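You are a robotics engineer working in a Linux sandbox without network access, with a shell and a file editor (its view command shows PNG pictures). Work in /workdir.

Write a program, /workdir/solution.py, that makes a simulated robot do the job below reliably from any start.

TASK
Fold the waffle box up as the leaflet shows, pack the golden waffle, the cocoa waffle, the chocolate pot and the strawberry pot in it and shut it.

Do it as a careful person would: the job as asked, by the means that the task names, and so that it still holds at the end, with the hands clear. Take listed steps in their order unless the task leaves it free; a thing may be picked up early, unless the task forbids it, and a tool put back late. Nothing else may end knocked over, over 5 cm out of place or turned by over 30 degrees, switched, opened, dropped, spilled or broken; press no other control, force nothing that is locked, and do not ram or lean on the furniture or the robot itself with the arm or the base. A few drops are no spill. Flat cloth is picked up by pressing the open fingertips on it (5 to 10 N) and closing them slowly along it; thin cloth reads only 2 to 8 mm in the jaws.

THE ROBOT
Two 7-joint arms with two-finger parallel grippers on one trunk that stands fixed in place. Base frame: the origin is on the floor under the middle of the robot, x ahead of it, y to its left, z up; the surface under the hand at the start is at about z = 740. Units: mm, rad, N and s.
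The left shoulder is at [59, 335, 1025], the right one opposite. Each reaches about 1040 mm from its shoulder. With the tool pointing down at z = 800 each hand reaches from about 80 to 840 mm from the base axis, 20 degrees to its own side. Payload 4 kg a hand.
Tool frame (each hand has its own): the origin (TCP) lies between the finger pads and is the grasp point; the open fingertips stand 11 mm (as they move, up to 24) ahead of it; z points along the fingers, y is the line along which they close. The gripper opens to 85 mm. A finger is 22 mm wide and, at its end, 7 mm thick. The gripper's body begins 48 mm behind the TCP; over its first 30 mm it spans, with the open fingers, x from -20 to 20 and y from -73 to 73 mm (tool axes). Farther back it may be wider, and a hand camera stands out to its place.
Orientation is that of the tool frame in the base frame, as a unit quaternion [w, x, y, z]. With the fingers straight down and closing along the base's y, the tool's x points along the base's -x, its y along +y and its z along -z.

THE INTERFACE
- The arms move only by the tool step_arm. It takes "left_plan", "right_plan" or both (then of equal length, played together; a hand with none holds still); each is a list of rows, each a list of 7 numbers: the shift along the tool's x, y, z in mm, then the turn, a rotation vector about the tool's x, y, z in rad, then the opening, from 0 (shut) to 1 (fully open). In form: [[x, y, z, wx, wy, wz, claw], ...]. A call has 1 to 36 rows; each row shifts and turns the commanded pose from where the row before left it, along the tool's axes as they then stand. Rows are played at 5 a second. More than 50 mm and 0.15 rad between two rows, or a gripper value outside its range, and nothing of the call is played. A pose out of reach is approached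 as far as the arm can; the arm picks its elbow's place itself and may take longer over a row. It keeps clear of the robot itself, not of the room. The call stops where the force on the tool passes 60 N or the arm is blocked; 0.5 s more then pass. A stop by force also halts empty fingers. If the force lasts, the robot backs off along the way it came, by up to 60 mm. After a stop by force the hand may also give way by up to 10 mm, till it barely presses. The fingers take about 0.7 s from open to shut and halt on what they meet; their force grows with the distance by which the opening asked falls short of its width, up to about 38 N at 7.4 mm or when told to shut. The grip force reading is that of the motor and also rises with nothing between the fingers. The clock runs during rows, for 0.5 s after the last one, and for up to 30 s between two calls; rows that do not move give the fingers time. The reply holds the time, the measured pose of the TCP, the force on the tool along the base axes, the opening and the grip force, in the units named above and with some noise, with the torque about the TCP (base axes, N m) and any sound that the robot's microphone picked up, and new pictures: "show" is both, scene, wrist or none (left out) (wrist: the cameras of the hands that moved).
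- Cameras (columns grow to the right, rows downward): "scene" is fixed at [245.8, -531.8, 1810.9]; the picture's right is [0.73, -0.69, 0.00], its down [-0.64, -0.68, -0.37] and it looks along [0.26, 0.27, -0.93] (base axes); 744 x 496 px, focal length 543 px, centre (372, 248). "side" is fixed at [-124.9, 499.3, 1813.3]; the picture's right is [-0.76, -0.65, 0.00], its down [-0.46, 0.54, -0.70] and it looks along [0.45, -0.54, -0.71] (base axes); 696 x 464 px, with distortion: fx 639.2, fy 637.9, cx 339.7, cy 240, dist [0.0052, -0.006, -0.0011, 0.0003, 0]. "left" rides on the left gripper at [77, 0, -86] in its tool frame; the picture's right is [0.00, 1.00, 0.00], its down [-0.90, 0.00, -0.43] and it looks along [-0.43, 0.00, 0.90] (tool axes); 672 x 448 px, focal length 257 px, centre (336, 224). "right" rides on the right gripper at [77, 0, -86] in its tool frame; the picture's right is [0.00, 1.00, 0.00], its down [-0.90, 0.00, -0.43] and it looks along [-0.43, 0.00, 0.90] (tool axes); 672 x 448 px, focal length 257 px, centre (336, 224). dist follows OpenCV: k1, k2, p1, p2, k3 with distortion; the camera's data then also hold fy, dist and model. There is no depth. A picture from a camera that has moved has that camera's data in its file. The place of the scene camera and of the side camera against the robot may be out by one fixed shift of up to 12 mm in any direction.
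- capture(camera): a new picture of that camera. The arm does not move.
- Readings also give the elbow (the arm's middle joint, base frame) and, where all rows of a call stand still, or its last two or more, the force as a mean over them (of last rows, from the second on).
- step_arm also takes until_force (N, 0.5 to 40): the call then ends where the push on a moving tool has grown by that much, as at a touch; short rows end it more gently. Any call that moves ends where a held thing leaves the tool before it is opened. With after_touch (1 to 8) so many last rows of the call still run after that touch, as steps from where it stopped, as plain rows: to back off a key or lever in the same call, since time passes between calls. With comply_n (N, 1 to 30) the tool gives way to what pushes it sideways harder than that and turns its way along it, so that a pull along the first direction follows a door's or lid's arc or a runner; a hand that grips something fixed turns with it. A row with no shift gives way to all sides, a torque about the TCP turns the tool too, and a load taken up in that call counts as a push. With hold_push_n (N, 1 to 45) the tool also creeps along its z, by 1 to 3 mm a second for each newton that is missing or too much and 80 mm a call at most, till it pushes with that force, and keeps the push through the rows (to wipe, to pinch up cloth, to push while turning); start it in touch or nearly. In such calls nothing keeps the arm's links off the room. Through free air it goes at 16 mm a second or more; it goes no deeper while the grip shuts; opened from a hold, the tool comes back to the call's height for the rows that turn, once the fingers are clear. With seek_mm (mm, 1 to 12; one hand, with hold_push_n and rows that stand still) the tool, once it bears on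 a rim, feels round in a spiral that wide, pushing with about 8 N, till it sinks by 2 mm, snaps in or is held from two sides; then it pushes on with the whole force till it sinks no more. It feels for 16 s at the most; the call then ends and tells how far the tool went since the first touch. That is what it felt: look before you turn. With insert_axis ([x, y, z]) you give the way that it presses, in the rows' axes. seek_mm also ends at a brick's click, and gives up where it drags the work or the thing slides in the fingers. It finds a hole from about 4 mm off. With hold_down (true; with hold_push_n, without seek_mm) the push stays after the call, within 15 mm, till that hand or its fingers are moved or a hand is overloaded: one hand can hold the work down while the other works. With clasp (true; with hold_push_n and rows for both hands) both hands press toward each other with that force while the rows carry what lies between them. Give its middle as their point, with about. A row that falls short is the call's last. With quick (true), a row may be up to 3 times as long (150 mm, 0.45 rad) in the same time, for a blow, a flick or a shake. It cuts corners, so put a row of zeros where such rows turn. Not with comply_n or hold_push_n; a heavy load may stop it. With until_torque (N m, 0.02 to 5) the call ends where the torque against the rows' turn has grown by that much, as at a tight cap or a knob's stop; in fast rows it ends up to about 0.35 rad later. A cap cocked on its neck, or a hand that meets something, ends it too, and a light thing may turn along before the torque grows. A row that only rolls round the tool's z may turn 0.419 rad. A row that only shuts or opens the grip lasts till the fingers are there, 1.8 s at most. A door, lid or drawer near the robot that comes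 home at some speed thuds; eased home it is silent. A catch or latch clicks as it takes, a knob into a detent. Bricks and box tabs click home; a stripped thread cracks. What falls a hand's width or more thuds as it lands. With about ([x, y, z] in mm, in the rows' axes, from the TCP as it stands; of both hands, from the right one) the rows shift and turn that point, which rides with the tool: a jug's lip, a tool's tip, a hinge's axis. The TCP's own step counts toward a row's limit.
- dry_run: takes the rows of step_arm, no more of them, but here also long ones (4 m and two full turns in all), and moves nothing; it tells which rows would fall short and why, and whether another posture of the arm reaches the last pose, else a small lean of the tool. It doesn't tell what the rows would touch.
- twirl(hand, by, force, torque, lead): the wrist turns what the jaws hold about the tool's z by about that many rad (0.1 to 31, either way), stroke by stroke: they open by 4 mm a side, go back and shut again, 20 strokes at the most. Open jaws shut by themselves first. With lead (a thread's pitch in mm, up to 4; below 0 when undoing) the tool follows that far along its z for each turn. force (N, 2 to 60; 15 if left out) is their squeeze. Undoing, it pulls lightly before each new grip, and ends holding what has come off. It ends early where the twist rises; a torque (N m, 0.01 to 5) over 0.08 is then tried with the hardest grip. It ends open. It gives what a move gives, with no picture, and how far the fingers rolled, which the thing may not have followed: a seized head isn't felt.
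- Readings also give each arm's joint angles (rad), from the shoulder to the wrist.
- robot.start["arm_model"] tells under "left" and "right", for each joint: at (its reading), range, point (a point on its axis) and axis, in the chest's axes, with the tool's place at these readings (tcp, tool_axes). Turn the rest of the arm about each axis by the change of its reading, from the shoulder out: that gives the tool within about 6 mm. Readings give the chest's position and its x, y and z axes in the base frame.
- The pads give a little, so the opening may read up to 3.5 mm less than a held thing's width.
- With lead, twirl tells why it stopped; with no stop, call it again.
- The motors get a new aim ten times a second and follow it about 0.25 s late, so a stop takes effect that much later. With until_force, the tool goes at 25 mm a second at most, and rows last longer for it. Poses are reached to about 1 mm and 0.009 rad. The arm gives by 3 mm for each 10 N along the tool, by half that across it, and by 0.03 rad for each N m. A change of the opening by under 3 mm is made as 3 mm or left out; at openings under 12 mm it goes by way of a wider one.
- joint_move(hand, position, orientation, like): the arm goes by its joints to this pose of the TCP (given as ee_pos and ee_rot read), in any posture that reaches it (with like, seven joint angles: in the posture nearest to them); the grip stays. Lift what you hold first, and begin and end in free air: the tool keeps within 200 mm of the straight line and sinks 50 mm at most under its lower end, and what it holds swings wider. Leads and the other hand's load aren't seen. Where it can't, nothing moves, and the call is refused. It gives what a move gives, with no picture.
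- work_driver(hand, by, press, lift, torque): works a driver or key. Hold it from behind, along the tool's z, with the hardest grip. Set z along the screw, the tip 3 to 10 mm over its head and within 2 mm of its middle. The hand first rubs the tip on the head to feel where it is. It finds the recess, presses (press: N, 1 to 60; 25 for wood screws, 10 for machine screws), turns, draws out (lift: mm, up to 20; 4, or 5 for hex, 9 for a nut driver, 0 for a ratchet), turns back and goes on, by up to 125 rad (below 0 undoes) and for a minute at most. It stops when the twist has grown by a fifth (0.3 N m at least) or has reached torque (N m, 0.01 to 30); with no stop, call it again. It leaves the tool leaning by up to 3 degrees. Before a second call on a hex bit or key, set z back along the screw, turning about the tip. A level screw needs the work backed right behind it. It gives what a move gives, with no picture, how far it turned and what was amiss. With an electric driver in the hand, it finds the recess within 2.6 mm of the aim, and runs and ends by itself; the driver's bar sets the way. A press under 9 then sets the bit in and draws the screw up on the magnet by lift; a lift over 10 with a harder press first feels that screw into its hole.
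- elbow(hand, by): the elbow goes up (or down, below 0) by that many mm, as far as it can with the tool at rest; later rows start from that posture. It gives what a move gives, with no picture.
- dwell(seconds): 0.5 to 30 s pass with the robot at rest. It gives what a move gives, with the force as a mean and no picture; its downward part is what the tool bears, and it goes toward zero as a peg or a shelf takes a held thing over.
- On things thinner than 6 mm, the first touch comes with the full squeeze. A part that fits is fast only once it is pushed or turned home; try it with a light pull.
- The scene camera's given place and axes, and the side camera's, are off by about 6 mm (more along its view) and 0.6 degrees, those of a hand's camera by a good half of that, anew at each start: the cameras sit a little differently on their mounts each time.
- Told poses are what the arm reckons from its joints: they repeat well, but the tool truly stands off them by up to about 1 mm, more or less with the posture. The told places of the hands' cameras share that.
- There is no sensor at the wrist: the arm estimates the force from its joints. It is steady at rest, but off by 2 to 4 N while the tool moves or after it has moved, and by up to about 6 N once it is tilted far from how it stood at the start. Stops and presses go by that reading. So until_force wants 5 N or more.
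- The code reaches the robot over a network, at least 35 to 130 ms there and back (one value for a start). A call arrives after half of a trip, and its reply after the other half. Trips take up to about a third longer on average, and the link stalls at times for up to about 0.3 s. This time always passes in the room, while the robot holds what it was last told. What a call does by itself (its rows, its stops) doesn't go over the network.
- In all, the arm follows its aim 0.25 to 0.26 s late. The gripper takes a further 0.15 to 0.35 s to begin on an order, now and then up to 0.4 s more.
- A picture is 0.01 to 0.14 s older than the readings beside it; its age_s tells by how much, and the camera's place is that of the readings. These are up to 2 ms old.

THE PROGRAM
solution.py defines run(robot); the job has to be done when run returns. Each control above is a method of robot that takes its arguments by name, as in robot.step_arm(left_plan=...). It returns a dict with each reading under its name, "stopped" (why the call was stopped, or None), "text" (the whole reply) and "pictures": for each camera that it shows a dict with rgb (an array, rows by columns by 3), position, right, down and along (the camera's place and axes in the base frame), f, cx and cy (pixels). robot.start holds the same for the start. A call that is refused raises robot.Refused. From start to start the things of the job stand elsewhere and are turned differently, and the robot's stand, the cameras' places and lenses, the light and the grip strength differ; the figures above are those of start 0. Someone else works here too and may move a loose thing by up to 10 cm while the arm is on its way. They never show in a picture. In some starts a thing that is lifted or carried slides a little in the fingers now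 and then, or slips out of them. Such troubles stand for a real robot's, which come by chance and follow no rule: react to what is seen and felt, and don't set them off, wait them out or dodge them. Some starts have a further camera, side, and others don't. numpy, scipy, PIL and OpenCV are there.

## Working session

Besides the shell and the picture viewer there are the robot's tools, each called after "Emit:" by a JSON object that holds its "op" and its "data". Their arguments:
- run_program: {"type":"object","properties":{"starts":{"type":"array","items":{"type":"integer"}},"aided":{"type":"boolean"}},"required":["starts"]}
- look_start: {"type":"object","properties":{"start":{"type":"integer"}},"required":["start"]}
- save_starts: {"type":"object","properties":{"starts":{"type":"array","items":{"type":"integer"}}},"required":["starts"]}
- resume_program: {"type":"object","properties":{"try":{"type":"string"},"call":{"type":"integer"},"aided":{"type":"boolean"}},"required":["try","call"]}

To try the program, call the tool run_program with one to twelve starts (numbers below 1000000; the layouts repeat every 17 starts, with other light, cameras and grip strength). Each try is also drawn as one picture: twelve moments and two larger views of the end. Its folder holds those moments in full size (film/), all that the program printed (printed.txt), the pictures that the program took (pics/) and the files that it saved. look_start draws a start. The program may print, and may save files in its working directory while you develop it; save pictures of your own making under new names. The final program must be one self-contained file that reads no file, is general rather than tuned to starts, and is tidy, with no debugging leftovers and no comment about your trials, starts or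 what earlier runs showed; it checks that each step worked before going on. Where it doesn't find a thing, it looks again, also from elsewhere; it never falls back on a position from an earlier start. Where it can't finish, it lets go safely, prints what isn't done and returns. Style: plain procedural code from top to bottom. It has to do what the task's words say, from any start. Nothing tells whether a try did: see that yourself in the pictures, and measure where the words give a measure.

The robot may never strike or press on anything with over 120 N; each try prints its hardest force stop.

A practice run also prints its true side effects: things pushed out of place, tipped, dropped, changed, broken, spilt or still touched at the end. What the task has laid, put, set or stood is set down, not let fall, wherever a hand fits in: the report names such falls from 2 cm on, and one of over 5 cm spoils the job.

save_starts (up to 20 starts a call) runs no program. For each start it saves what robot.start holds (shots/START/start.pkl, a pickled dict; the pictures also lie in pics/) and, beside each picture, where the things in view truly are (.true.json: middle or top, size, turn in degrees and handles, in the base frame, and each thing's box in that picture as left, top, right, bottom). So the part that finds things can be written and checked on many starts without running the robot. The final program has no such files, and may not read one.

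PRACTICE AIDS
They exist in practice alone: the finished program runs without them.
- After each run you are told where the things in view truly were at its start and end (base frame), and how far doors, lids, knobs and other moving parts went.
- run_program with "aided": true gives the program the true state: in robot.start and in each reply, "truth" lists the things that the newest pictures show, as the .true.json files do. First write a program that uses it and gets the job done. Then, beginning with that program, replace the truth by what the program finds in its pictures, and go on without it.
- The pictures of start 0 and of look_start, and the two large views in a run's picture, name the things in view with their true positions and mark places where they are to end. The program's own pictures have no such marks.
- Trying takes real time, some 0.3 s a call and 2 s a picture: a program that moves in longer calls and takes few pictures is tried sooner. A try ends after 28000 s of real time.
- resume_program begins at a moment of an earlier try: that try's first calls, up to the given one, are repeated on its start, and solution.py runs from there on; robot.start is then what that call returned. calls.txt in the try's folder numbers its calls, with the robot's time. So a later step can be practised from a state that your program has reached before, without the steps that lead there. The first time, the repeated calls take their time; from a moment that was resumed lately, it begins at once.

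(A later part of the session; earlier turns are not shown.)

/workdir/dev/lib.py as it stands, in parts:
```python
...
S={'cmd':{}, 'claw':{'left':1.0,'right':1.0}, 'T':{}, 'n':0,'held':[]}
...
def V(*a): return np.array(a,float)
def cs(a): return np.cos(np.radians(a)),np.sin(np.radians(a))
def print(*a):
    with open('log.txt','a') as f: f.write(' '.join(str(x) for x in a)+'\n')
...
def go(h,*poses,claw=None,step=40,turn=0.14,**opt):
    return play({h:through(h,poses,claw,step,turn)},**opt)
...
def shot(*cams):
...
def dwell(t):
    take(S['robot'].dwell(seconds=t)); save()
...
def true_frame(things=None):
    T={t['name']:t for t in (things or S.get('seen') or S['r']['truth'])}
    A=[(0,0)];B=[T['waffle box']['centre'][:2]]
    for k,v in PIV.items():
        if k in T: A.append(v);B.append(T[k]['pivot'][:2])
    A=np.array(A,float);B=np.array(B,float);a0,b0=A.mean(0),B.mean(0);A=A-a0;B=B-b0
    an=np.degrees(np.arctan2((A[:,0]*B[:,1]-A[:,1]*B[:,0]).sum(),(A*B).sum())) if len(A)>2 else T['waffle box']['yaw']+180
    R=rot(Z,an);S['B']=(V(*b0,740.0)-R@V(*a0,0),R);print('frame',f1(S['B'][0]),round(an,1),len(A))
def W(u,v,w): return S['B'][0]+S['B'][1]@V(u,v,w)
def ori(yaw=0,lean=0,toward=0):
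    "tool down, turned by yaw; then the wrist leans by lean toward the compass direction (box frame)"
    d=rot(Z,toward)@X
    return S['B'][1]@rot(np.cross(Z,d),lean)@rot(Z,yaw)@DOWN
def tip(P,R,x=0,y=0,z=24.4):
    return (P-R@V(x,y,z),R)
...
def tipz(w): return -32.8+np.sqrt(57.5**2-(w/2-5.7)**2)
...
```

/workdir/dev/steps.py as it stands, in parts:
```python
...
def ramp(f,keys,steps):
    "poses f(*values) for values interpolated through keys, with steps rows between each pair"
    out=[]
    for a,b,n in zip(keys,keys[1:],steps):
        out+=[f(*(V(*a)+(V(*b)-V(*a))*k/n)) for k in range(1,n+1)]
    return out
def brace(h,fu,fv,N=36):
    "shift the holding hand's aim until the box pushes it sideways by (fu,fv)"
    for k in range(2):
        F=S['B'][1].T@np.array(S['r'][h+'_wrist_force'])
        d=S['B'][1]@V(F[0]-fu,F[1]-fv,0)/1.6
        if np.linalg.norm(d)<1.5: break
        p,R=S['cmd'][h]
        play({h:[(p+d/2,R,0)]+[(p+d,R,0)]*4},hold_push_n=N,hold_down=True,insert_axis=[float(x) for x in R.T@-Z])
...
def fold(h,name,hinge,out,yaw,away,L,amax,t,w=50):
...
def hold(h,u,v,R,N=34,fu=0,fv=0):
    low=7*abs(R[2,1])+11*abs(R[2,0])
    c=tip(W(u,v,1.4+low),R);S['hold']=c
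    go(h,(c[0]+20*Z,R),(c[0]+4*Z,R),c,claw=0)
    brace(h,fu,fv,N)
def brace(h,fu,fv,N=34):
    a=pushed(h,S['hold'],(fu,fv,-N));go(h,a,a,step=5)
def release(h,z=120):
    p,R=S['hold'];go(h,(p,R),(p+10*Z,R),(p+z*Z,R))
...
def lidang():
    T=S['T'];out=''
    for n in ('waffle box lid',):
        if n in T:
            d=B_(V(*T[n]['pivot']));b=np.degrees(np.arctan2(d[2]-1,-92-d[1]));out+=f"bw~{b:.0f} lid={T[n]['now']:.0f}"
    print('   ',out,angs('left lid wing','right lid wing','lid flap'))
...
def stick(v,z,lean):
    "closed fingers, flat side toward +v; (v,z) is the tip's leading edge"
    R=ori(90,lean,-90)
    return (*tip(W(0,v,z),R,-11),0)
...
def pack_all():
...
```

View /workdir/v/a.png

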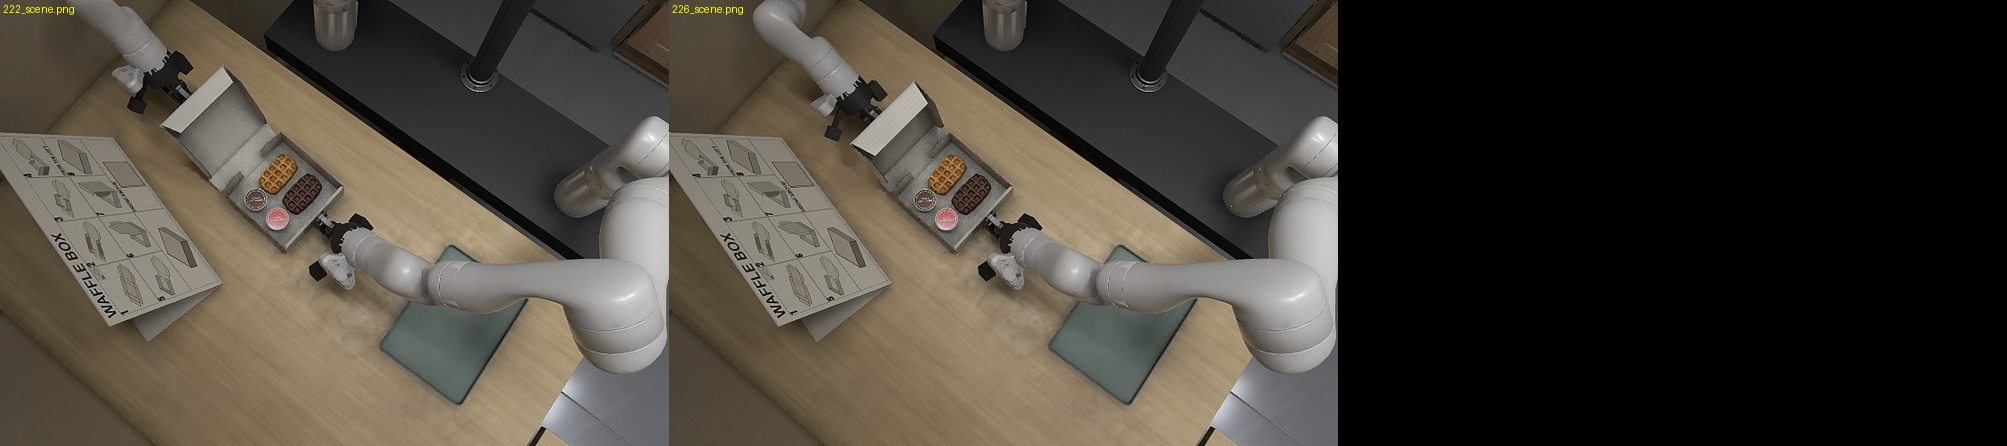

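```bash
cd /workdir; python3 - <<'E'
import json,numpy as np,glob
for d in ('043','050','051','049'):
    f=glob.glob(f'runs/{d}*/joints.jsonl')[0]
    L=[json.loads(l) for l in open(f)]
    print(d)
    for r in L[-8:]:
        print(np.round(r['right_ee_pos']),np.round(r['right_elbow']),np.round(np.degrees(r['right_joint angles'])))
E
python3 - <<'E'
import pickle,numpy as np
s=pickle.load(open('/workdir/shots/12/start.pkl','rb'))
m=s['arm_model']['right'];print(np.round(np.degrees(m['range'])));print(np.round(m['point']));print(np.round(m['axis'],2))
print(s['text'])
E
```

```text
043
[ 415. -508.  933.] [ 165. -436. 1418.] [-43.  21. -22. 105.   9.  56.  13.]
[ 415. -507.  933.] [ 165. -436. 1418.] [-43.  21. -22. 105.   9.  56.  13.]
[ 415. -507.  933.] [ 165. -436. 1418.] [-43.  21. -22. 105.   9.  56.  13.]
[ 416. -493.  781.] [ 273. -451. 1367.] [-28.  36. -11. 118.  28.  28. -10.]
[ 416. -494.  782.] [ 273. -450. 1367.] [-28.  36. -11. 118.  28.  28. -10.]
[ 422. -418.  919.] [ 238. -296. 1405.] [ 12.  25.  -1. 113.  40.  62. -44.]
[ 424. -386.  944.] [ 226. -289. 1409.] [ 16.  24.  -3. 109.  37.  68. -44.]
[ 416. -507.  961.] [ 162. -513. 1390.] [-59.  30. -26.  92. -10.  74.  35.]
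050
[ 422. -451.  887.] [ 197. -552. 1355.] [-57.  39. -25. 100. -17.  64.  42.]
051
[ 422. -429.  806.] [ 225. -570. 1328.] [-54.  44. -28. 109. -11.  45.  35.]
[ 426. -378.  797.] [ 232. -605. 1293.] [-57.  51. -32. 110. -16.  44.  39.]
[ 431. -342.  797.] [ 239. -627. 1263.] [-58.  56. -36. 110. -19.  44.  42.]
[ 433. -337.  800.] [ 246. -617. 1270.] [-56.  55. -33. 111. -23.  45.  45.]
049
[ 440. -252.  887.] [ 213. -344. 1416.] [ -3.  22. -10. 114.  -8.  42. -95.]
[ 438. -229.  865.] [ 235. -337. 1408.] [ -1.  25. -10. 115.  -9.  39. -96.]
[ 438. -222.  855.] [ 244. -334. 1403.] [  0.  26. -10. 116.  -9.  36. -97.]
[ 439. -218.  844.] [ 253. -331. 1399.] [  1.  27. -10. 116.  -9.  35. -97.]
[ 439. -216.  835.] [ 260. -330. 1395.] [  2.  28. -10. 116.  -9.  33. -98.]
[ 439. -215.  829.] [ 265. -329. 1392.] [  2.  29. -10. 117.  -9.  32. -97.]
[ 439. -214.  827.] [ 267. -328. 1391.] [  2.  30. -10. 117.  -9.  31. -97.]
[ 439. -215.  964.] [ 172. -334. 1430.] [   1.   16.  -11.  106.   -8.   56. -101.]
[[-175.  175.]
 [-126.  126.]
 [-175.  175.]
 [   2.  145.]
 [-175.  175.]
 [-117.  117.]
 [-175.  175.]]
[[  60. -330. -128.]
 [  64. -334.    0.]
 [ 124. -278.  194.]
 [ 175. -214.  388.]
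 [ 306.  -62.  332.]
 [ 375.   13.  304.]
 [ 375.   13.  137.]]
[[ 0.    0.    1.  ]
 [-0.73  0.68  0.  ]
 [-0.26 -0.28 -0.92]
 [-0.74  0.68  0.  ]
 [-0.65 -0.71  0.27]
 [-0.74  0.67 -0.  ]
 [-0.    0.    1.  ]]
time: 0.0
left_ee_pos: [461.0, 412.2, 1020.4]
left_ee_rot: [0.0, 0.0, 1.0, 0.0]
left_wrist_force: [0.0, 0.0, 0.0]
left_wrist_torque: [0.0, 0.0, 0.0]
left_gripper_width: 85.3
left_gripper_force: 0.1
left_joint angles: [0.255, 0.291, 0.607, 1.644, -0.173, 1.26, -2.756]
left_elbow: [182.1, 305.0, 1427.2]
right_ee_pos: [375.6, 13.2, 1019.5]
right_ee_rot: [0.002, -0.002, 1.0, -0.001]
right_wrist_force: [0.0, 0.0, 0.0]
right_wrist_torque: [0.0, 0.0, 0.0]
right_gripper_width: 85.3
right_gripper_force: 0.0
right_joint angles: [0.82, 0.398, -0.009, 1.443, 0.007, 1.3, 2.314]
right_elbow: [175.0, -214.1, 1413.0]
chest position: [0.0, -0.0, 1024.9]
chest axes: [[1.0, 0.0004, 0.0], [-0.0004, 1.0, 0.0], [0.0, 0.0, 1.0]]
```

```bash
cd /workdir
cat > dev/e1.py <<'E'
def main():
    S['quiet']=0;h='right'
    go(h,stick(-290,240,10),stick(-270,110,15),stick(-230,42,15));shot('scene');lidang()
    for v,z,l in ((-150,40,15),(-125,42,12),(-108,44,10),(-98,45,8),(-92,45,6)):
        go(h,stick(v,z,l),step=15);lidang()
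    shot('side')
    go(h,stick(-92,52,4),stick(-89,59,2),stick(-80,68,0),step=4);lidang()
    for a in (55,65,73,80,86,90):
        s,c=cs(a);go(h,stick(-91+20*c,54.5+20*s-2*a/90,0),step=3);lidang()
    shot('scene','side')
    go(h,stick(-40,54,0),stick(0,54,0),stick(65,54,0),step=10);lidang()
    go(h,stick(65,50,0),step=2);lidang()
    dwell(8);shot('scene')
    go(h,stick(65,75,0),step=5);lidang()
    go(h,stick(40,250,0),step=15);lidang()
    shot('scene','side');lidang()
E
./mk dev/lib.py dev/steps.py dev/e1.py -r 049 172
```

```text
runs/049_start12 state at 172
```

Emit:
{"op": "resume_program", "data": {"try": "049_start12", "call": 172, "aided": true}}

```text
start 12: the program ran to its end; ended at 391 s after 25 calls; force stops 0; side effects: waffle box front is still touched; picture: runs/052_start12/film.png
truly, at the start (base frame, mm): waffle box middle [427.0, -95.0, 741.0], turned 173.0 degrees; golden waffle middle [527.0, 274.0, 754.0], turned -84.0 degrees; waffle box inside top [427.0, -96.0, 742.0], turned 173.0 degrees; cocoa waffle middle [439.0, 272.0, 754.0], turned -93.0 degrees; chocolate pot middle [353.0, 312.0, 755.0], turned -89.0 degrees; strawberry pot middle [355.0, 228.0, 755.0], turned -89.0 degrees; waffle box right front ear middle [328.0, 38.0, 741.0], turned to -0.0 degrees (shut 90.0, open 0.0); waffle box front wall middle [442.0, 23.0, 741.0], turned to -0.0 degrees (shut 90.0, open 0.0); waffle box wall top middle [446.0, 53.0, 741.0], turned to -0.0 degrees (shut 90.0, open 0.0); waffle box inner wall middle [450.0, 81.0, 741.0], turned to -0.0 degrees (shut 90.0, open 0.0); waffle box right side middle [312.0, -80.0, 741.0], turned to -0.0 degrees (shut 90.0, open 0.0); order tray middle [442.0, 272.0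, 746.0], turned -89.0 degrees; waffle box left front ear middle [557.0, 8.0, 741.0], turned to -0.0 degrees (shut 90.0, open 0.0); waffle box left side middle [542.0, -110.0, 741.0], turned to -0.0 degrees (shut 90.0, open 0.0); waffle box right back ear middle [298.0, -198.0, 741.0], turned to 0.0 degrees (shut 90.0, open 0.0); waffle box back wall middle [412.0, -213.0, 741.0], turned to -0.0 degrees (shut 90.0, open 0.0)
truly, at the end (base frame, mm): waffle box middle [442.0, -175.0, 741.0], turned 175.0 degrees; golden waffle middle [415.0, -214.0, 752.0], turned -1.0 degrees; waffle box inside top [442.0, -176.0, 742.0], turned 175.0 degrees; cocoa waffle middle [418.0, -145.0, 752.0], turned -4.0 degrees; chocolate pot middle [490.0, -214.0, 753.0], turned -48.0 degrees; strawberry pot middle [495.0, -150.0, 753.0], turned -48.0 degrees; waffle box front wall middle [449.0, -83.0, 768.0], turned to 89.5 degrees (shut 90.0, open 0.0); waffle box inner wall middle [449.0, -88.0, 769.0], turned to 93.2 degrees (shut 90.0, open 0.0); waffle box wall top middle [449.0, -85.0, 795.0], turned to 86.0 degrees (shut 90.0, open 0.0); waffle box lid flap middle [447.0, -110.0, 856.0], turned to 102.9 degrees (shut 90.0, open 0.0); waffle box left side middle [531.0, -182.0, 768.0], turned to 89.4 degrees (shut 90.0, open 0.0); waffle box right side middle [354.0, -168.0, 768.0], turned to 89.4 degrees (shut 90.0, open 0.0); waffle box lid middle [441.0, -194.0, 837.0], turned to 66.4 degrees (shut 90.0, open 0.0); waffle box left lid wing middle [525.0, -187.0, 820.0], turned to 94.7 degrees (shut 90.0, open 0.0); waffle box right lid wing middle [359.0, -173.0, 820.0], turned to 94.5 degrees (shut 90.0, open 0.0); waffle box back wall middle [434.0, -269.0, 768.0], turned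 to 85.4 degrees (shut 90.0, open 0.0)
truly, parts that move: waffle box right front ear turns from 90 (shut) to 0 (open) degrees: -0 at the start, -0 to 89.7 on the way, 89.6 at the end; waffle box front wall turns from 90 (shut) to 0 (open) degrees: -0 at the start, -0 to 89.6 on the way, 89.5 at the end; waffle box wall top turns from 90 (shut) to 0 (open) degrees: -0 at the start, -0 to 86.2 on the way, 86 at the end; waffle box inner wall turns from 90 (shut) to 0 (open) degrees: -0 at the start, -0 to 93.2 on the way, 93.2 at the end; waffle box right side turns from 90 (shut) to 0 (open) degrees: -0 at the start, -0 to 89.4 on the way, 89.4 at the end; waffle box left front ear turns from 90 (shut) to 0 (open) degrees: -0 at the start, -0 to 89.7 on the way, 89.6 at the end; waffle box left side turns from 90 (shut) to 0 (open) degrees: -0 at the start, -0 to 89.4 on the way, 89.4 at the end; waffle box right back ear turns from 90 (shut) to 0 (open) degrees: 0 at the start, 0 to 90.3 on the way, 90.3 at the end
```

```bash
cd /workdir; ./lg; ./last 6 0.9
```

```text
runs/052_start12
#173 t=359 R p=0.4,-247.6,63.0 err=0.4,-0.7,0.3 e=0.1 F=-0.4,-0.0,0.5 w=0.0
#174 shot box [441.0, -176.0, 741.0] 175.0 tilt 0 bw=28 fw=90 iw=93 lfe=90 llw=95 l=35 lf=103 rfe=90 rlw=95 wt=86 
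    bw~28 lid=35 left lid wing=95 right lid wing=95 lid flap=103
#175 t=361 R p=0.3,-167.4,60.7 err=0.3,-0.4,-0.0 e=0.1 F=-0.4,0.3,1.7 w=0.0
    bw~37 lid=53 left lid wing=95 right lid wing=95 lid flap=103
#176 t=362 R p=0.3,-140.9,63.7 err=0.3,-0.1,0.1 e=0.2 F=0.4,-0.8,0.2 w=0.0
    bw~52 lid=50 left lid wing=95 right lid wing=95 lid flap=103
#177 t=363 R p=-0.1,-123.1,66.6 err=-0.1,0.0,0.5 e=0.2 F=0.5,-0.8,1.5 w=0.0
    bw~72 lid=47 left lid wing=95 right lid wing=95 lid flap=103
#178 t=363 R p=0.2,-112.5,68.5 err=0.2,-0.2,0.9 e=0.2 F=-1.3,-0.7,0.2 w=0.0
    bw~83 lid=48 left lid wing=95 right lid wing=95 lid flap=103
#179 t=365 R p=-1.6,-105.2,67.7 err=-1.6,0.3,-0.4 e=0.3 F=0.5,-1.3,0.1 w=0.0
    bw~91 lid=50 left lid wing=95 right lid wing=95 lid flap=103
#180 shot box [442.0, -175.0, 741.0] 175.0 tilt 0 bw=89 fw=90 iw=93 lbe=90 lfe=90 l=50 rbe=90 rfe=90 rlw=95 wt=86 
#181 t=368 R p=0.2,-91.3,92.2 err=0.2,-0.3,-0.2 e=0.2 F=-0.0,-0.7,0.9 w=0.0
    bw~86 lid=56 left lid wing=95 right lid wing=95 lid flap=103
#182 t=369 R p=-0.1,-85.3,89.0 err=-0.1,0.4,-0.1 e=0.2 F=-1.2,-1.0,1.6 w=0.0
    bw~90 lid=66 left lid wing=95 right lid wing=95 lid flap=103
#183 t=370 R p=0.1,-83.7,86.2 err=0.1,0.2,0.3 e=0.3 F=-0.3,-0.3,3.0 w=0.0
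    bw~91 lid=73 left lid wing=95 right lid wing=95 lid flap=103
#184 t=371 R p=0.1,-83.0,83.9 err=0.1,-0.2,0.8 e=0.4 F=0.8,0.2,2.8 w=0.0
    bw~91 lid=81 left lid wing=95 right lid wing=95 lid flap=103
#185 t=372 R p=-0.3,-83.0,81.2 err=-0.3,-0.7,0.6 e=0.4 F=-0.7,0.2,4.0 w=0.0
    bw~91 lid=88 left lid wing=95 right lid wing=95 lid flap=103
#186 t=372 R p=0.1,-82.3,80.3 err=0.1,-0.3,1.9 e=0.3 F=-1.0,0.6,6.7 w=0.0
    bw~91 lid=91 left lid wing=95 right lid wing=95 lid flap=103
#187 t=373 R p=0.1,-82.2,80.2 err=0.1,-0.2,3.3 e=0.4 F=-1.6,0.1,8.7 w=0.0
    bw~91 lid=91 left lid wing=95 right lid wing=95 lid flap=103
#189 shot box [442.0, -175.0, 741.0] 175.0 tilt 0 bw=89 fw=90 iw=93 lbe=90 lfe=90 l=91 lf=103 rbe=90 rfe=90 wt=86 
#190 t=377 R p=-0.4,53.9,78.4 err=-0.4,-0.1,0.0 e=0.1 F=-0.9,-0.6,1.3 w=0.0
    bw~92 lid=91 left lid wing=95 right lid wing=94 lid flap=103
#191 t=378 R p=-0.7,54.1,75.0 err=-0.7,0.1,0.6 e=0.1 F=0.0,-0.5,3.3 w=0.0
    bw~92 lid=92 left lid wing=95 right lid wing=94 lid flap=103
#193 shot box [442.0, -175.0, 741.0] 175.0 tilt 0 fw=90 iw=93 lfe=90 llw=95 l=92 lf=103 rfe=90 rlw=94 rs=89 wt=86 
#194 t=388 R p=-0.5,54.1,99.5 err=-0.5,0.1,0.1 e=0.1 F=-0.5,0.2,-0.2 w=0.0
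    bw~90 lid=86 left lid wing=95 right lid wing=94 lid flap=103
#195 t=391 R p=0.3,28.4,275.8 err=0.3,-0.6,1.4 e=0.3 F=-0.9,0.5,0.3 w=0.0
    bw~87 lid=66 left lid wing=95 right lid wing=94 lid flap=103
#197 shot box [442.0, -175.0, 741.0] 175.0 tilt 0 fw=90 iw=93 lfe=90 llw=95 ls=89 l=66 lf=103 rfe=90 rs=89 wt=86 
    bw~87 lid=66 left lid wing=95 right lid wing=94 lid flap=103
```

View /workdir/v/a.png

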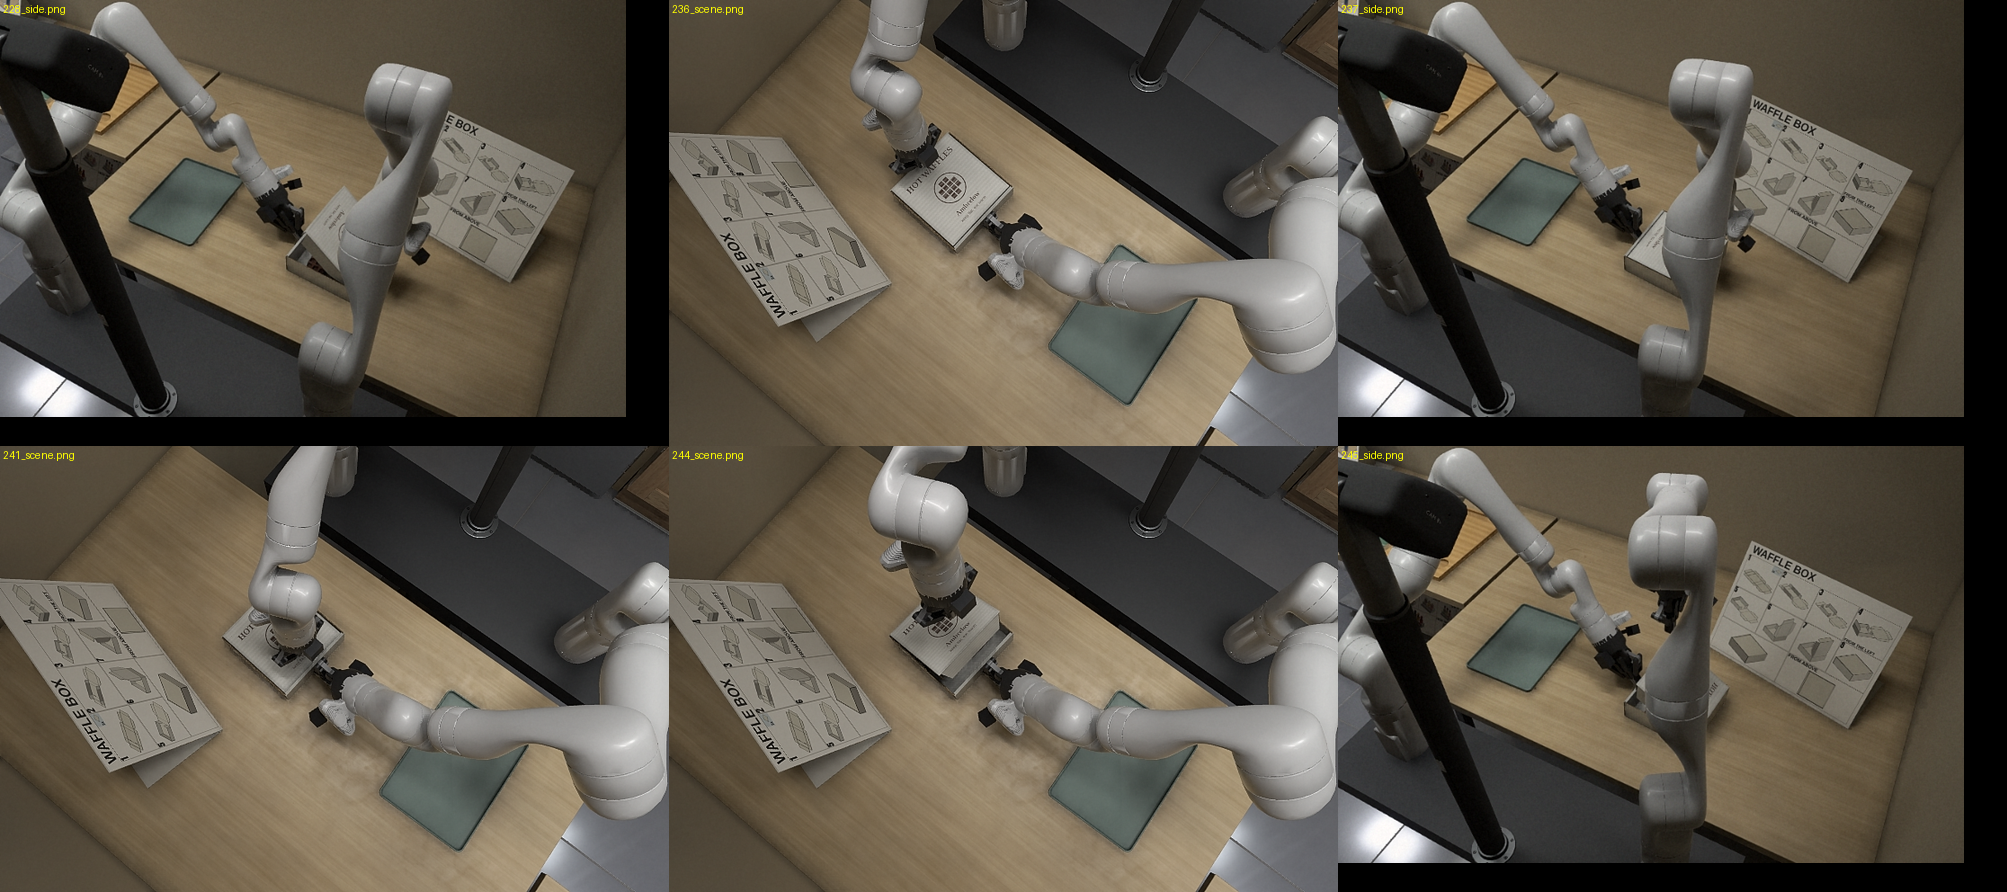

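```bash
cd /workdir
./mk dev/lib.py dev/steps.py dev/e1.py -r 048 173
```

```text
runs/048_start12 state at 173
```

Emit:
{"op": "resume_program", "data": {"try": "048_start12", "call": 173, "aided": true}}

```text
start 12: the program ran to its end; ended at 383 s after 25 calls; force stops 0; side effects: none; picture: runs/053_start12/film.png
truly, at the start (base frame, mm): waffle box middle [427.0, -95.0, 741.0], turned 173.0 degrees; golden waffle middle [527.0, 274.0, 754.0], turned -84.0 degrees; waffle box inside top [427.0, -96.0, 742.0], turned 173.0 degrees; cocoa waffle middle [439.0, 272.0, 754.0], turned -93.0 degrees; chocolate pot middle [353.0, 312.0, 755.0], turned -89.0 degrees; strawberry pot middle [355.0, 228.0, 755.0], turned -89.0 degrees; waffle box right front ear middle [328.0, 38.0, 741.0], turned to -0.0 degrees (shut 90.0, open 0.0); waffle box front wall middle [442.0, 23.0, 741.0], turned to -0.0 degrees (shut 90.0, open 0.0); waffle box wall top middle [446.0, 53.0, 741.0], turned to -0.0 degrees (shut 90.0, open 0.0); waffle box inner wall middle [450.0, 81.0, 741.0], turned to -0.0 degrees (shut 90.0, open 0.0); waffle box right side middle [312.0, -80.0, 741.0], turned to -0.0 degrees (shut 90.0, open 0.0); order tray middle [442.0, 272.0, 746.0], turned -89.0 degrees; waffle box left front ear middle [557.0, 8.0, 741.0], turned to -0.0 degrees (shut 90.0, open 0.0); waffle box left side middle [542.0, -110.0, 741.0], turned to -0.0 degrees (shut 90.0, open 0.0); waffle box right back ear middle [298.0, -198.0, 741.0], turned to 0.0 degrees (shut 90.0, open 0.0); waffle box back wall middle [412.0, -213.0, 741.0], turned to -0.0 degrees (shut 90.0, open 0.0)
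truly, at the end (base frame, mm): waffle box middle [440.0, -177.0, 741.0], turned 175.0 degrees; waffle box inside top [440.0, -178.0, 742.0], turned 175.0 degrees; cocoa waffle middle [412.0, -162.0, 752.0], turned -2.0 degrees; strawberry pot middle [479.0, -170.0, 753.0], turned -46.0 degrees; waffle box front wall middle [448.0, -84.0, 768.0], turned to 87.7 degrees (shut 90.0, open 0.0); waffle box wall top middle [448.0, -84.0, 797.0], turned to 18.4 degrees (shut 90.0, open 0.0); waffle box inner wall middle [446.0, -111.0, 800.0], turned to 72.9 degrees (shut 90.0, open 0.0); waffle box left front ear middle [511.0, -93.0, 772.0], turned to 89.2 degrees (shut 90.0, open 0.0); waffle box right front ear middle [385.0, -82.0, 772.0], turned to 89.2 degrees (shut 90.0, open 0.0); waffle box lid flap middle [441.0, -163.0, 916.0], turned to 103.2 degrees (shut 90.0, open 0.0); waffle box left side middle [532.0, -185.0, 768.0], turned to 81.8 degrees (shut 90.0, open 0.0); waffle box right side middle [348.0, -169.0, 768.0], turned to 81.8 degrees (shut 90.0, open 0.0); waffle box lid middle [435.0, -231.0, 863.0], turned to 53.8 degrees (shut 90.0, open 0.0); waffle box left back ear middle [516.0, -247.0, 769.0], turned to 157.4 degrees (shut 90.0, open 0.0); waffle box right back ear middle [352.0, -232.0, 769.0], turned to 160.4 degrees (shut 90.0, open 0.0); waffle box left lid wing middle [542.0, -239.0, 867.0], turned to -2.8 degrees (shut 90.0, open 0.0)
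truly, parts that move: waffle box right front ear turns from 90 (shut) to 0 (open) degrees: -0 at the start, -0 to 92.4 on the way, 89.2 at the end; waffle box front wall turns from 90 (shut) to 0 (open) degrees: -0 at the start, -0 to 90.8 on the way, 87.7 at the end; waffle box wall top turns from 90 (shut) to 0 (open) degrees: -0 at the start, -0 to 86.5 on the way, 18.4 at the end; waffle box inner wall turns from 90 (shut) to 0 (open) degrees: -0 at the start, -0 to 92.8 on the way, 72.9 at the end; waffle box right side turns from 90 (shut) to 0 (open) degrees: -0 at the start, -0 to 89 on the way, 81.8 at the end; waffle box left front ear turns from 90 (shut) to 0 (open) degrees: -0 at the start, -0 to 92.4 on the way, 89.2 at the end; waffle box left side turns from 90 (shut) to 0 (open) degrees: -0 at the start, -0 to 89.1 on the way, 81.8 at the end; waffle box right back ear turns from 90 (shut) to 0 (open) degrees: 0 at the start, 0 to 160.4 on the way, 160.4 at the end
```

```bash
cd /workdir; ./lg; ./last 4 0.9
```

```text
runs/053_start12
#174 t=351 R p=-0.1,-247.7,62.9 err=-0.1,-0.8,0.2 e=0.3 F=-0.1,0.9,0.7 w=0.0
#175 shot box [441.0, -175.0, 741.0] 175.0 tilt 0 bw=24 fw=90 iw=93 lfe=90 llw=76 l=38 lf=104 rfe=90 rlw=74 wt=86 
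    bw~25 lid=38 left lid wing=76 right lid wing=74 lid flap=104
#176 t=353 R p=-1.1,-167.7,60.6 err=-1.1,-0.8,-0.1 e=0.3 F=0.3,-0.4,0.6 w=0.0
    bw~29 lid=61 left lid wing=76 right lid wing=74 lid flap=104
#177 t=354 R p=-1.0,-142.2,63.8 err=-1.0,-1.4,0.2 e=0.3 F=-0.4,-0.7,1.8 w=0.0
    bw~49 lid=53 left lid wing=76 right lid wing=74 lid flap=104
#178 t=356 R p=-0.4,-123.5,65.5 err=-0.4,-0.4,-0.6 e=0.2 F=-1.3,-1.1,1.9 w=0.0
    bw~71 lid=48 left lid wing=76 right lid wing=74 lid flap=104
#179 t=357 R p=-0.6,-112.8,66.4 err=-0.6,-0.5,-1.2 e=0.5 F=-0.3,-0.9,0.4 w=0.0
    bw~83 lid=44 left lid wing=76 right lid wing=74 lid flap=104
#180 t=357 R p=-0.6,-105.8,67.6 err=-0.6,-0.4,-0.5 e=0.3 F=-0.1,-1.8,2.2 w=0.0
    bw~90 lid=39 left lid wing=74 right lid wing=74 lid flap=104
#181 shot box [441.0, -174.0, 741.0] 175.0 tilt 0 bw=87 fw=90 iw=93 lbe=89 lfe=90 llw=74 l=39 rbe=89 rfe=90 wt=86 
#182 t=360 R p=-0.3,-91.8,92.2 err=-0.3,-0.8,-0.2 e=0.3 F=-0.4,-1.4,0.9 w=0.0
    bw~93 lid=37 left lid wing=72 right lid wing=74 lid flap=104
#183 t=361 R p=-0.0,-89.2,91.7 err=-0.0,-3.6,2.6 e=0.3 F=-1.2,-7.7,10.9 w=0.0
    bw~95 lid=37 left lid wing=72 right lid wing=74 lid flap=104
#184 t=362 R p=0.0,-88.8,91.5 err=0.0,-5.0,5.6 e=0.3 F=-2.8,-10.9,17.4 w=0.0
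    bw~95 lid=37 left lid wing=71 right lid wing=74 lid flap=104
#185 t=363 R p=0.4,-88.4,91.4 err=0.4,-5.5,8.3 e=0.4 F=-2.5,-12.6,21.7 w=0.0
    bw~96 lid=37 left lid wing=71 right lid wing=74 lid flap=104
#186 t=364 R p=0.7,-88.3,90.7 err=0.7,-6.0,10.1 e=0.4 F=-3.3,-13.1,25.2 w=0.0
    bw~96 lid=37 left lid wing=70 right lid wing=74 lid flap=104
#187 t=364 R p=1.2,-88.5,89.6 err=1.2,-6.5,11.2 e=0.5 F=-2.6,-14.8,27.7 w=0.0
    bw~96 lid=36 left lid wing=70 right lid wing=74 lid flap=104
#188 t=365 R p=1.4,-88.7,88.7 err=1.4,-6.7,11.8 e=0.5 F=-2.3,-14.7,28.5 w=0.0
    bw~98 lid=36 left lid wing=69 right lid wing=74 lid flap=104
#190 shot box [442.0, -170.0, 741.0] 175.0 tilt 0 bw=91 fw=90 iw=93 lbe=113 lfe=91 llw=69 ls=89 l=36 rbe=112 rfe=91 rlw=69 wt=86 
#191 t=369 R p=2.3,49.0,87.6 err=2.3,-5.0,9.2 e=0.6 F=0.5,-13.8,20.9 w=0.0
    bw~120 lid=63 left lid wing=-20 right lid wing=-20 lid flap=108
#192 t=370 R p=2.1,49.7,85.8 err=2.1,-4.3,11.4 e=0.4 F=-1.8,-13.2,25.4 w=0.0
    bw~120 lid=64 left lid wing=-22 right lid wing=-22 lid flap=108
#194 shot box [444.0, -168.0, 741.0] 176.0 tilt 0 bw=112 fw=91 iw=82 lbe=172 lfe=91 llw=-24 ls=82 l=64 lf=108 rfe=91 rlw=-24 rs=82 wt=11 
#195 t=380 R p=-0.7,54.0,98.1 err=-0.7,0.0,-1.3 e=0.2 F=-0.2,-0.1,-0.4 w=0.0
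    bw~109 lid=62 left lid wing=-12 right lid wing=-12 lid flap=104
#196 t=383 R p=-0.3,29.4,274.0 err=-0.3,0.4,-0.4 e=0.1 F=-0.3,0.7,1.2 w=0.0
    bw~73 lid=54 left lid wing=-3 right lid wing=-3 lid flap=103
#198 shot box [440.0, -177.0, 741.0] 175.0 tilt 0 fw=88 iw=73 lbe=157 lfe=89 llw=-3 ls=82 l=54 lf=103 rbe=160 rfe=89 rs=82 wt=18 
    bw~73 lid=54 left lid wing=-3 right lid wing=-3 lid flap=103
```

View /workdir/v/a.png

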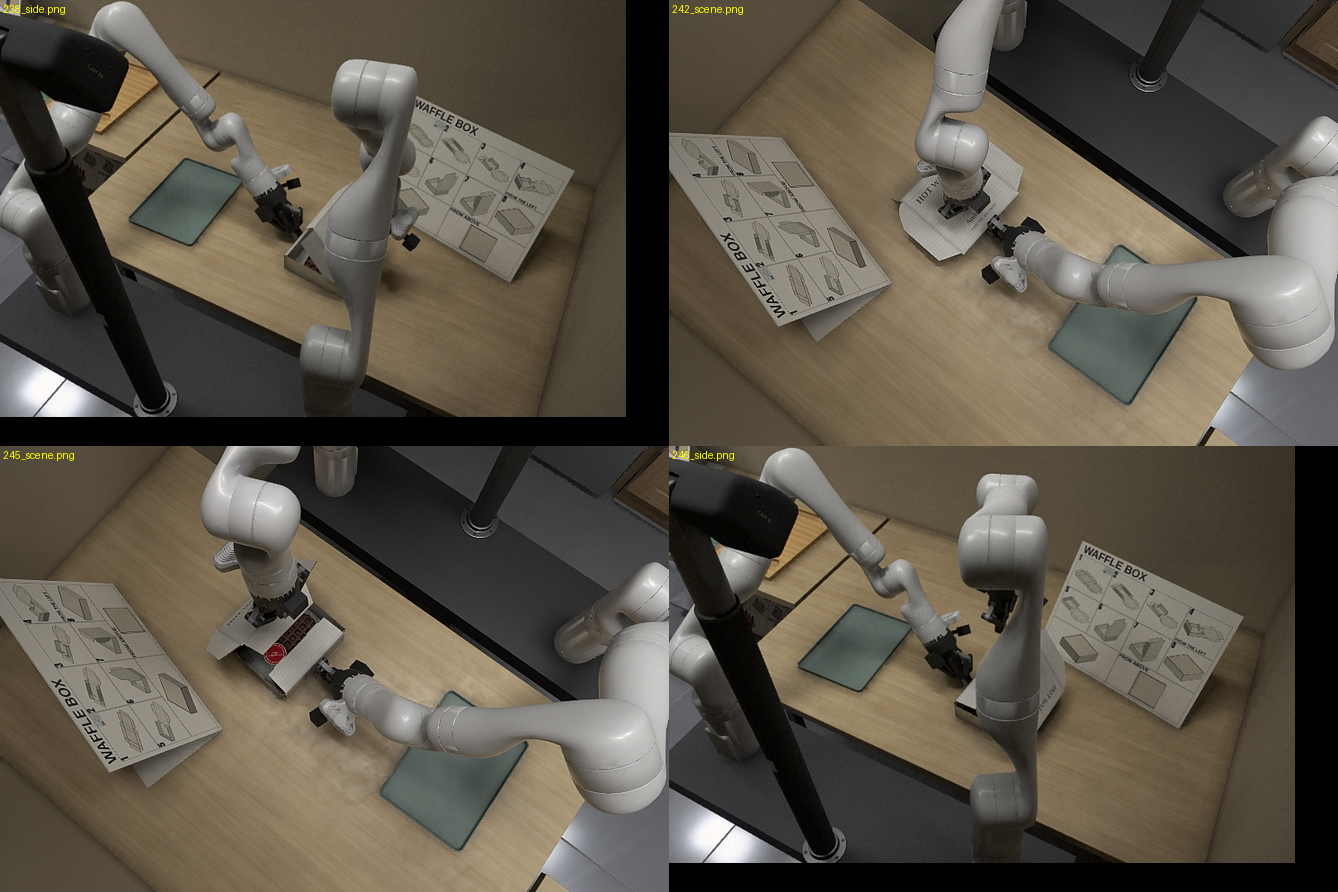

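```bash
cd /workdir
cat >> dev/steps.py <<'E'
def raise_lid(t=4):
    h='right'
    def f(b,l,lean,gap,up=0,pull=0):
        F=V(0,-92-(54+pull)*cs(b)[0]-177*cs(b+l)[0],0.7+(54+pull)*cs(b)[1]+177*cs(b+l)[1])
        R=ori(180,lean,90)
        return (*tip(W(*F),R,0,0,tipz(gap)+12+up),gap/85)
    go(h,f(0,0,0,56,90),f(0,0,0,56,30),f(0,0,0,56));go(h,*ramp(f,[(0,0,0,56),(0,0,0,0),(0,0,0,0)],[5,3]));lidang()
    go(h,*ramp(f,[(0,0,0,0),(3,30,10,0),(8,60,22,0),(10,75,28,0)],[4,4,3]));lidang()
    dwell(1)
    go(h,*ramp(f,[(10,75,28,0,0,0),(30,55,30,0,0,1),(55,30,30,0,0,2),(80,8,30,0,0,2)],[3,3,3]));lidang()
    dwell(t);lidang()
    shot('side')
    go(h,*ramp(f,[(80,8,30,0),(55,22,26,0),(30,32,22,0)],[3,3]));lidang()
    go(h,*ramp(f,[(30,32,22,0,0),(30,32,22,40,0),(30,32,22,40,60)],[4,3]));lidang()
def guide(v,z,lean,gap=0):
    "left hand, flat side toward -v; (v,z) is the tip's leading edge"
    R=ori(270,lean,90)
    return (*tip(W(0,v,z),R,-11,0,tipz(gap)),gap/85)
E
cat > dev/e1.py <<'E'
def main():
    S['quiet']=1;h='left'
    fold('right','lid flap',(0,-323),-90,180,180,46,135,3,w=40)
    brace(h,4,0)
    fold('right','left lid wing',(85.3,-255),0,90,-90,45.7,160,6)
    brace(h,-4,0)
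    fold('right','right lid wing',(-85.3,-255),180,90,-90,45.7,160,6)
    go('right',tip(W(0,-330,170),ori(180)))
    release(h)
    Rh=ori(180,18,90)
    go(h,tip(W(0,18,120),Rh))
    shot('scene','right');true_frame()
    S['quiet']=0
    hold(h,0,18,Rh,24)
    shot('scene')
    raise_lid()
    release('left',100)
    S['quiet']=1
    pack_all()
    S['quiet']=0;S['q']=1
    go(h,guide(130,120,10),guide(115,40,15),guide(95,15,15))
    h='right'
    go(h,stick(-290,240,10),stick(-290,110,15),stick(-240,38,15));shot('scene');lidang()
    for v,z,l in ((-150,36,15),(-125,40,12),(-108,44,10),(-98,45,8),(-92,45,6)):
        go(h,stick(v,z,l),step=15);lidang()
    go(h,stick(-92,52,4),stick(-89,59,2),stick(-80,68,0),step=4);lidang()
    shot('side','scene')
E
./mk dev/lib.py dev/steps.py dev/e1.py -r 042 94
```

```text
runs/042_start12 state at 94
```

Emit:
{"op": "resume_program", "data": {"try": "042_start12", "call": 94, "aided": true}}

```text
start 12: the program ran to its end; ended at 359 s after 85 calls; force stops 0; side effects: waffle box front is still touched; waffle box lid is still touched; picture: runs/054_start12/film.png
truly, at the start (base frame, mm): waffle box middle [427.0, -95.0, 741.0], turned 173.0 degrees; golden waffle middle [527.0, 274.0, 754.0], turned -84.0 degrees; waffle box inside top [427.0, -96.0, 742.0], turned 173.0 degrees; cocoa waffle middle [439.0, 272.0, 754.0], turned -93.0 degrees; chocolate pot middle [353.0, 312.0, 755.0], turned -89.0 degrees; strawberry pot middle [355.0, 228.0, 755.0], turned -89.0 degrees; waffle box right front ear middle [328.0, 38.0, 741.0], turned to -0.0 degrees (shut 90.0, open 0.0); waffle box front wall middle [442.0, 23.0, 741.0], turned to -0.0 degrees (shut 90.0, open 0.0); waffle box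 wall top middle [446.0, 53.0, 741.0], turned to -0.0 degrees (shut 90.0, open 0.0); waffle box inner wall middle [450.0, 81.0, 741.0], turned to -0.0 degrees (shut 90.0, open 0.0); waffle box right side middle [312.0, -80.0, 741.0], turned to -0.0 degrees (shut 90.0, open 0.0); order tray middle [442.0, 272.0, 746.0], turned -89.0 degrees; waffle box left front ear middle [557.0, 8.0, 741.0], turned to -0.0 degrees (shut 90.0, open 0.0); waffle box left side middle [542.0, -110.0, 741.0], turned to -0.0 degrees (shut 90.0, open 0.0); waffle box right back ear middle [298.0, -198.0, 741.0], turned to 0.0 degrees (shut 90.0, open 0.0); waffle box back wall middle [412.0, -213.0, 741.0], turned to -0.0 degrees (shut 90.0, open 0.0)
truly, at the end (base frame, mm): waffle box middle [441.0, -174.0, 741.0], turned 175.0 degrees; golden waffle middle [411.0, -211.0, 752.0], turned -4.0 degrees; waffle box inside top [440.0, -175.0, 742.0], turned 175.0 degrees; cocoa waffle middle [417.0, -142.0, 752.0], turned -4.0 degrees; chocolate pot middle [488.0, -216.0, 753.0], turned -48.0 degrees; strawberry pot middle [494.0, -150.0, 753.0], turned -48.0 degrees; waffle box front wall middle [448.0, -82.0, 768.0], turned to 89.5 degrees (shut 90.0, open 0.0); waffle box inner wall middle [448.0, -87.0, 769.0], turned to 92.1 degrees (shut 90.0, open 0.0); waffle box wall top middle [448.0, -84.0, 795.0], turned to 87.1 degrees (shut 90.0, open 0.0); waffle box back wall middle [433.0, -268.0, 768.0], turned to 85.8 degrees (shut 90.0, open 0.0); waffle box lid middle [438.0, -207.0, 857.0], turned to 49.9 degrees (shut 90.0, open 0.0); waffle box left back ear middle [493.0, -269.0, 768.0], turned to 89.4 degrees (shut 90.0, open 0.0); waffle box right back ear middle [373.0, -259.0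, 768.0], turned to 89.4 degrees (shut 90.0, open 0.0); waffle box left lid wing middle [522.0, -196.0, 844.0], turned to 94.8 degrees (shut 90.0, open 0.0); waffle box right lid wing middle [356.0, -182.0, 844.0], turned to 94.6 degrees (shut 90.0, open 0.0); waffle box left side middle [529.0, -182.0, 768.0], turned to 89.1 degrees (shut 90.0, open 0.0)
truly, parts that move: waffle box right front ear turns from 90 (shut) to 0 (open) degrees: -0 at the start, -0 to 89.6 on the way, 89.6 at the end; waffle box front wall turns from 90 (shut) to 0 (open) degrees: -0 at the start, -0 to 89.5 on the way, 89.5 at the end; waffle box wall top turns from 90 (shut) to 0 (open) degrees: -0 at the start, -0 to 87.5 on the way, 87.1 at the end; waffle box inner wall turns from 90 (shut) to 0 (open) degrees: -0 at the start, -0 to 92.1 on the way, 92.1 at the end; waffle box right side turns from 90 (shut) to 0 (open) degrees: -0 at the start, -0 to 89.2 on the way, 89.1 at the end; waffle box left front ear turns from 90 (shut) to 0 (open) degrees: -0 at the start, -0 to 89.6 on the way, 89.6 at the end; waffle box left side turns from 90 (shut) to 0 (open) degrees: -0 at the start, -0 to 89.2 on the way, 89.1 at the end; waffle box right back ear turns from 90 (shut) to 0 (open) degrees: 0 at the start, 0 to 89.4 on the way, 89.4 at the end
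```

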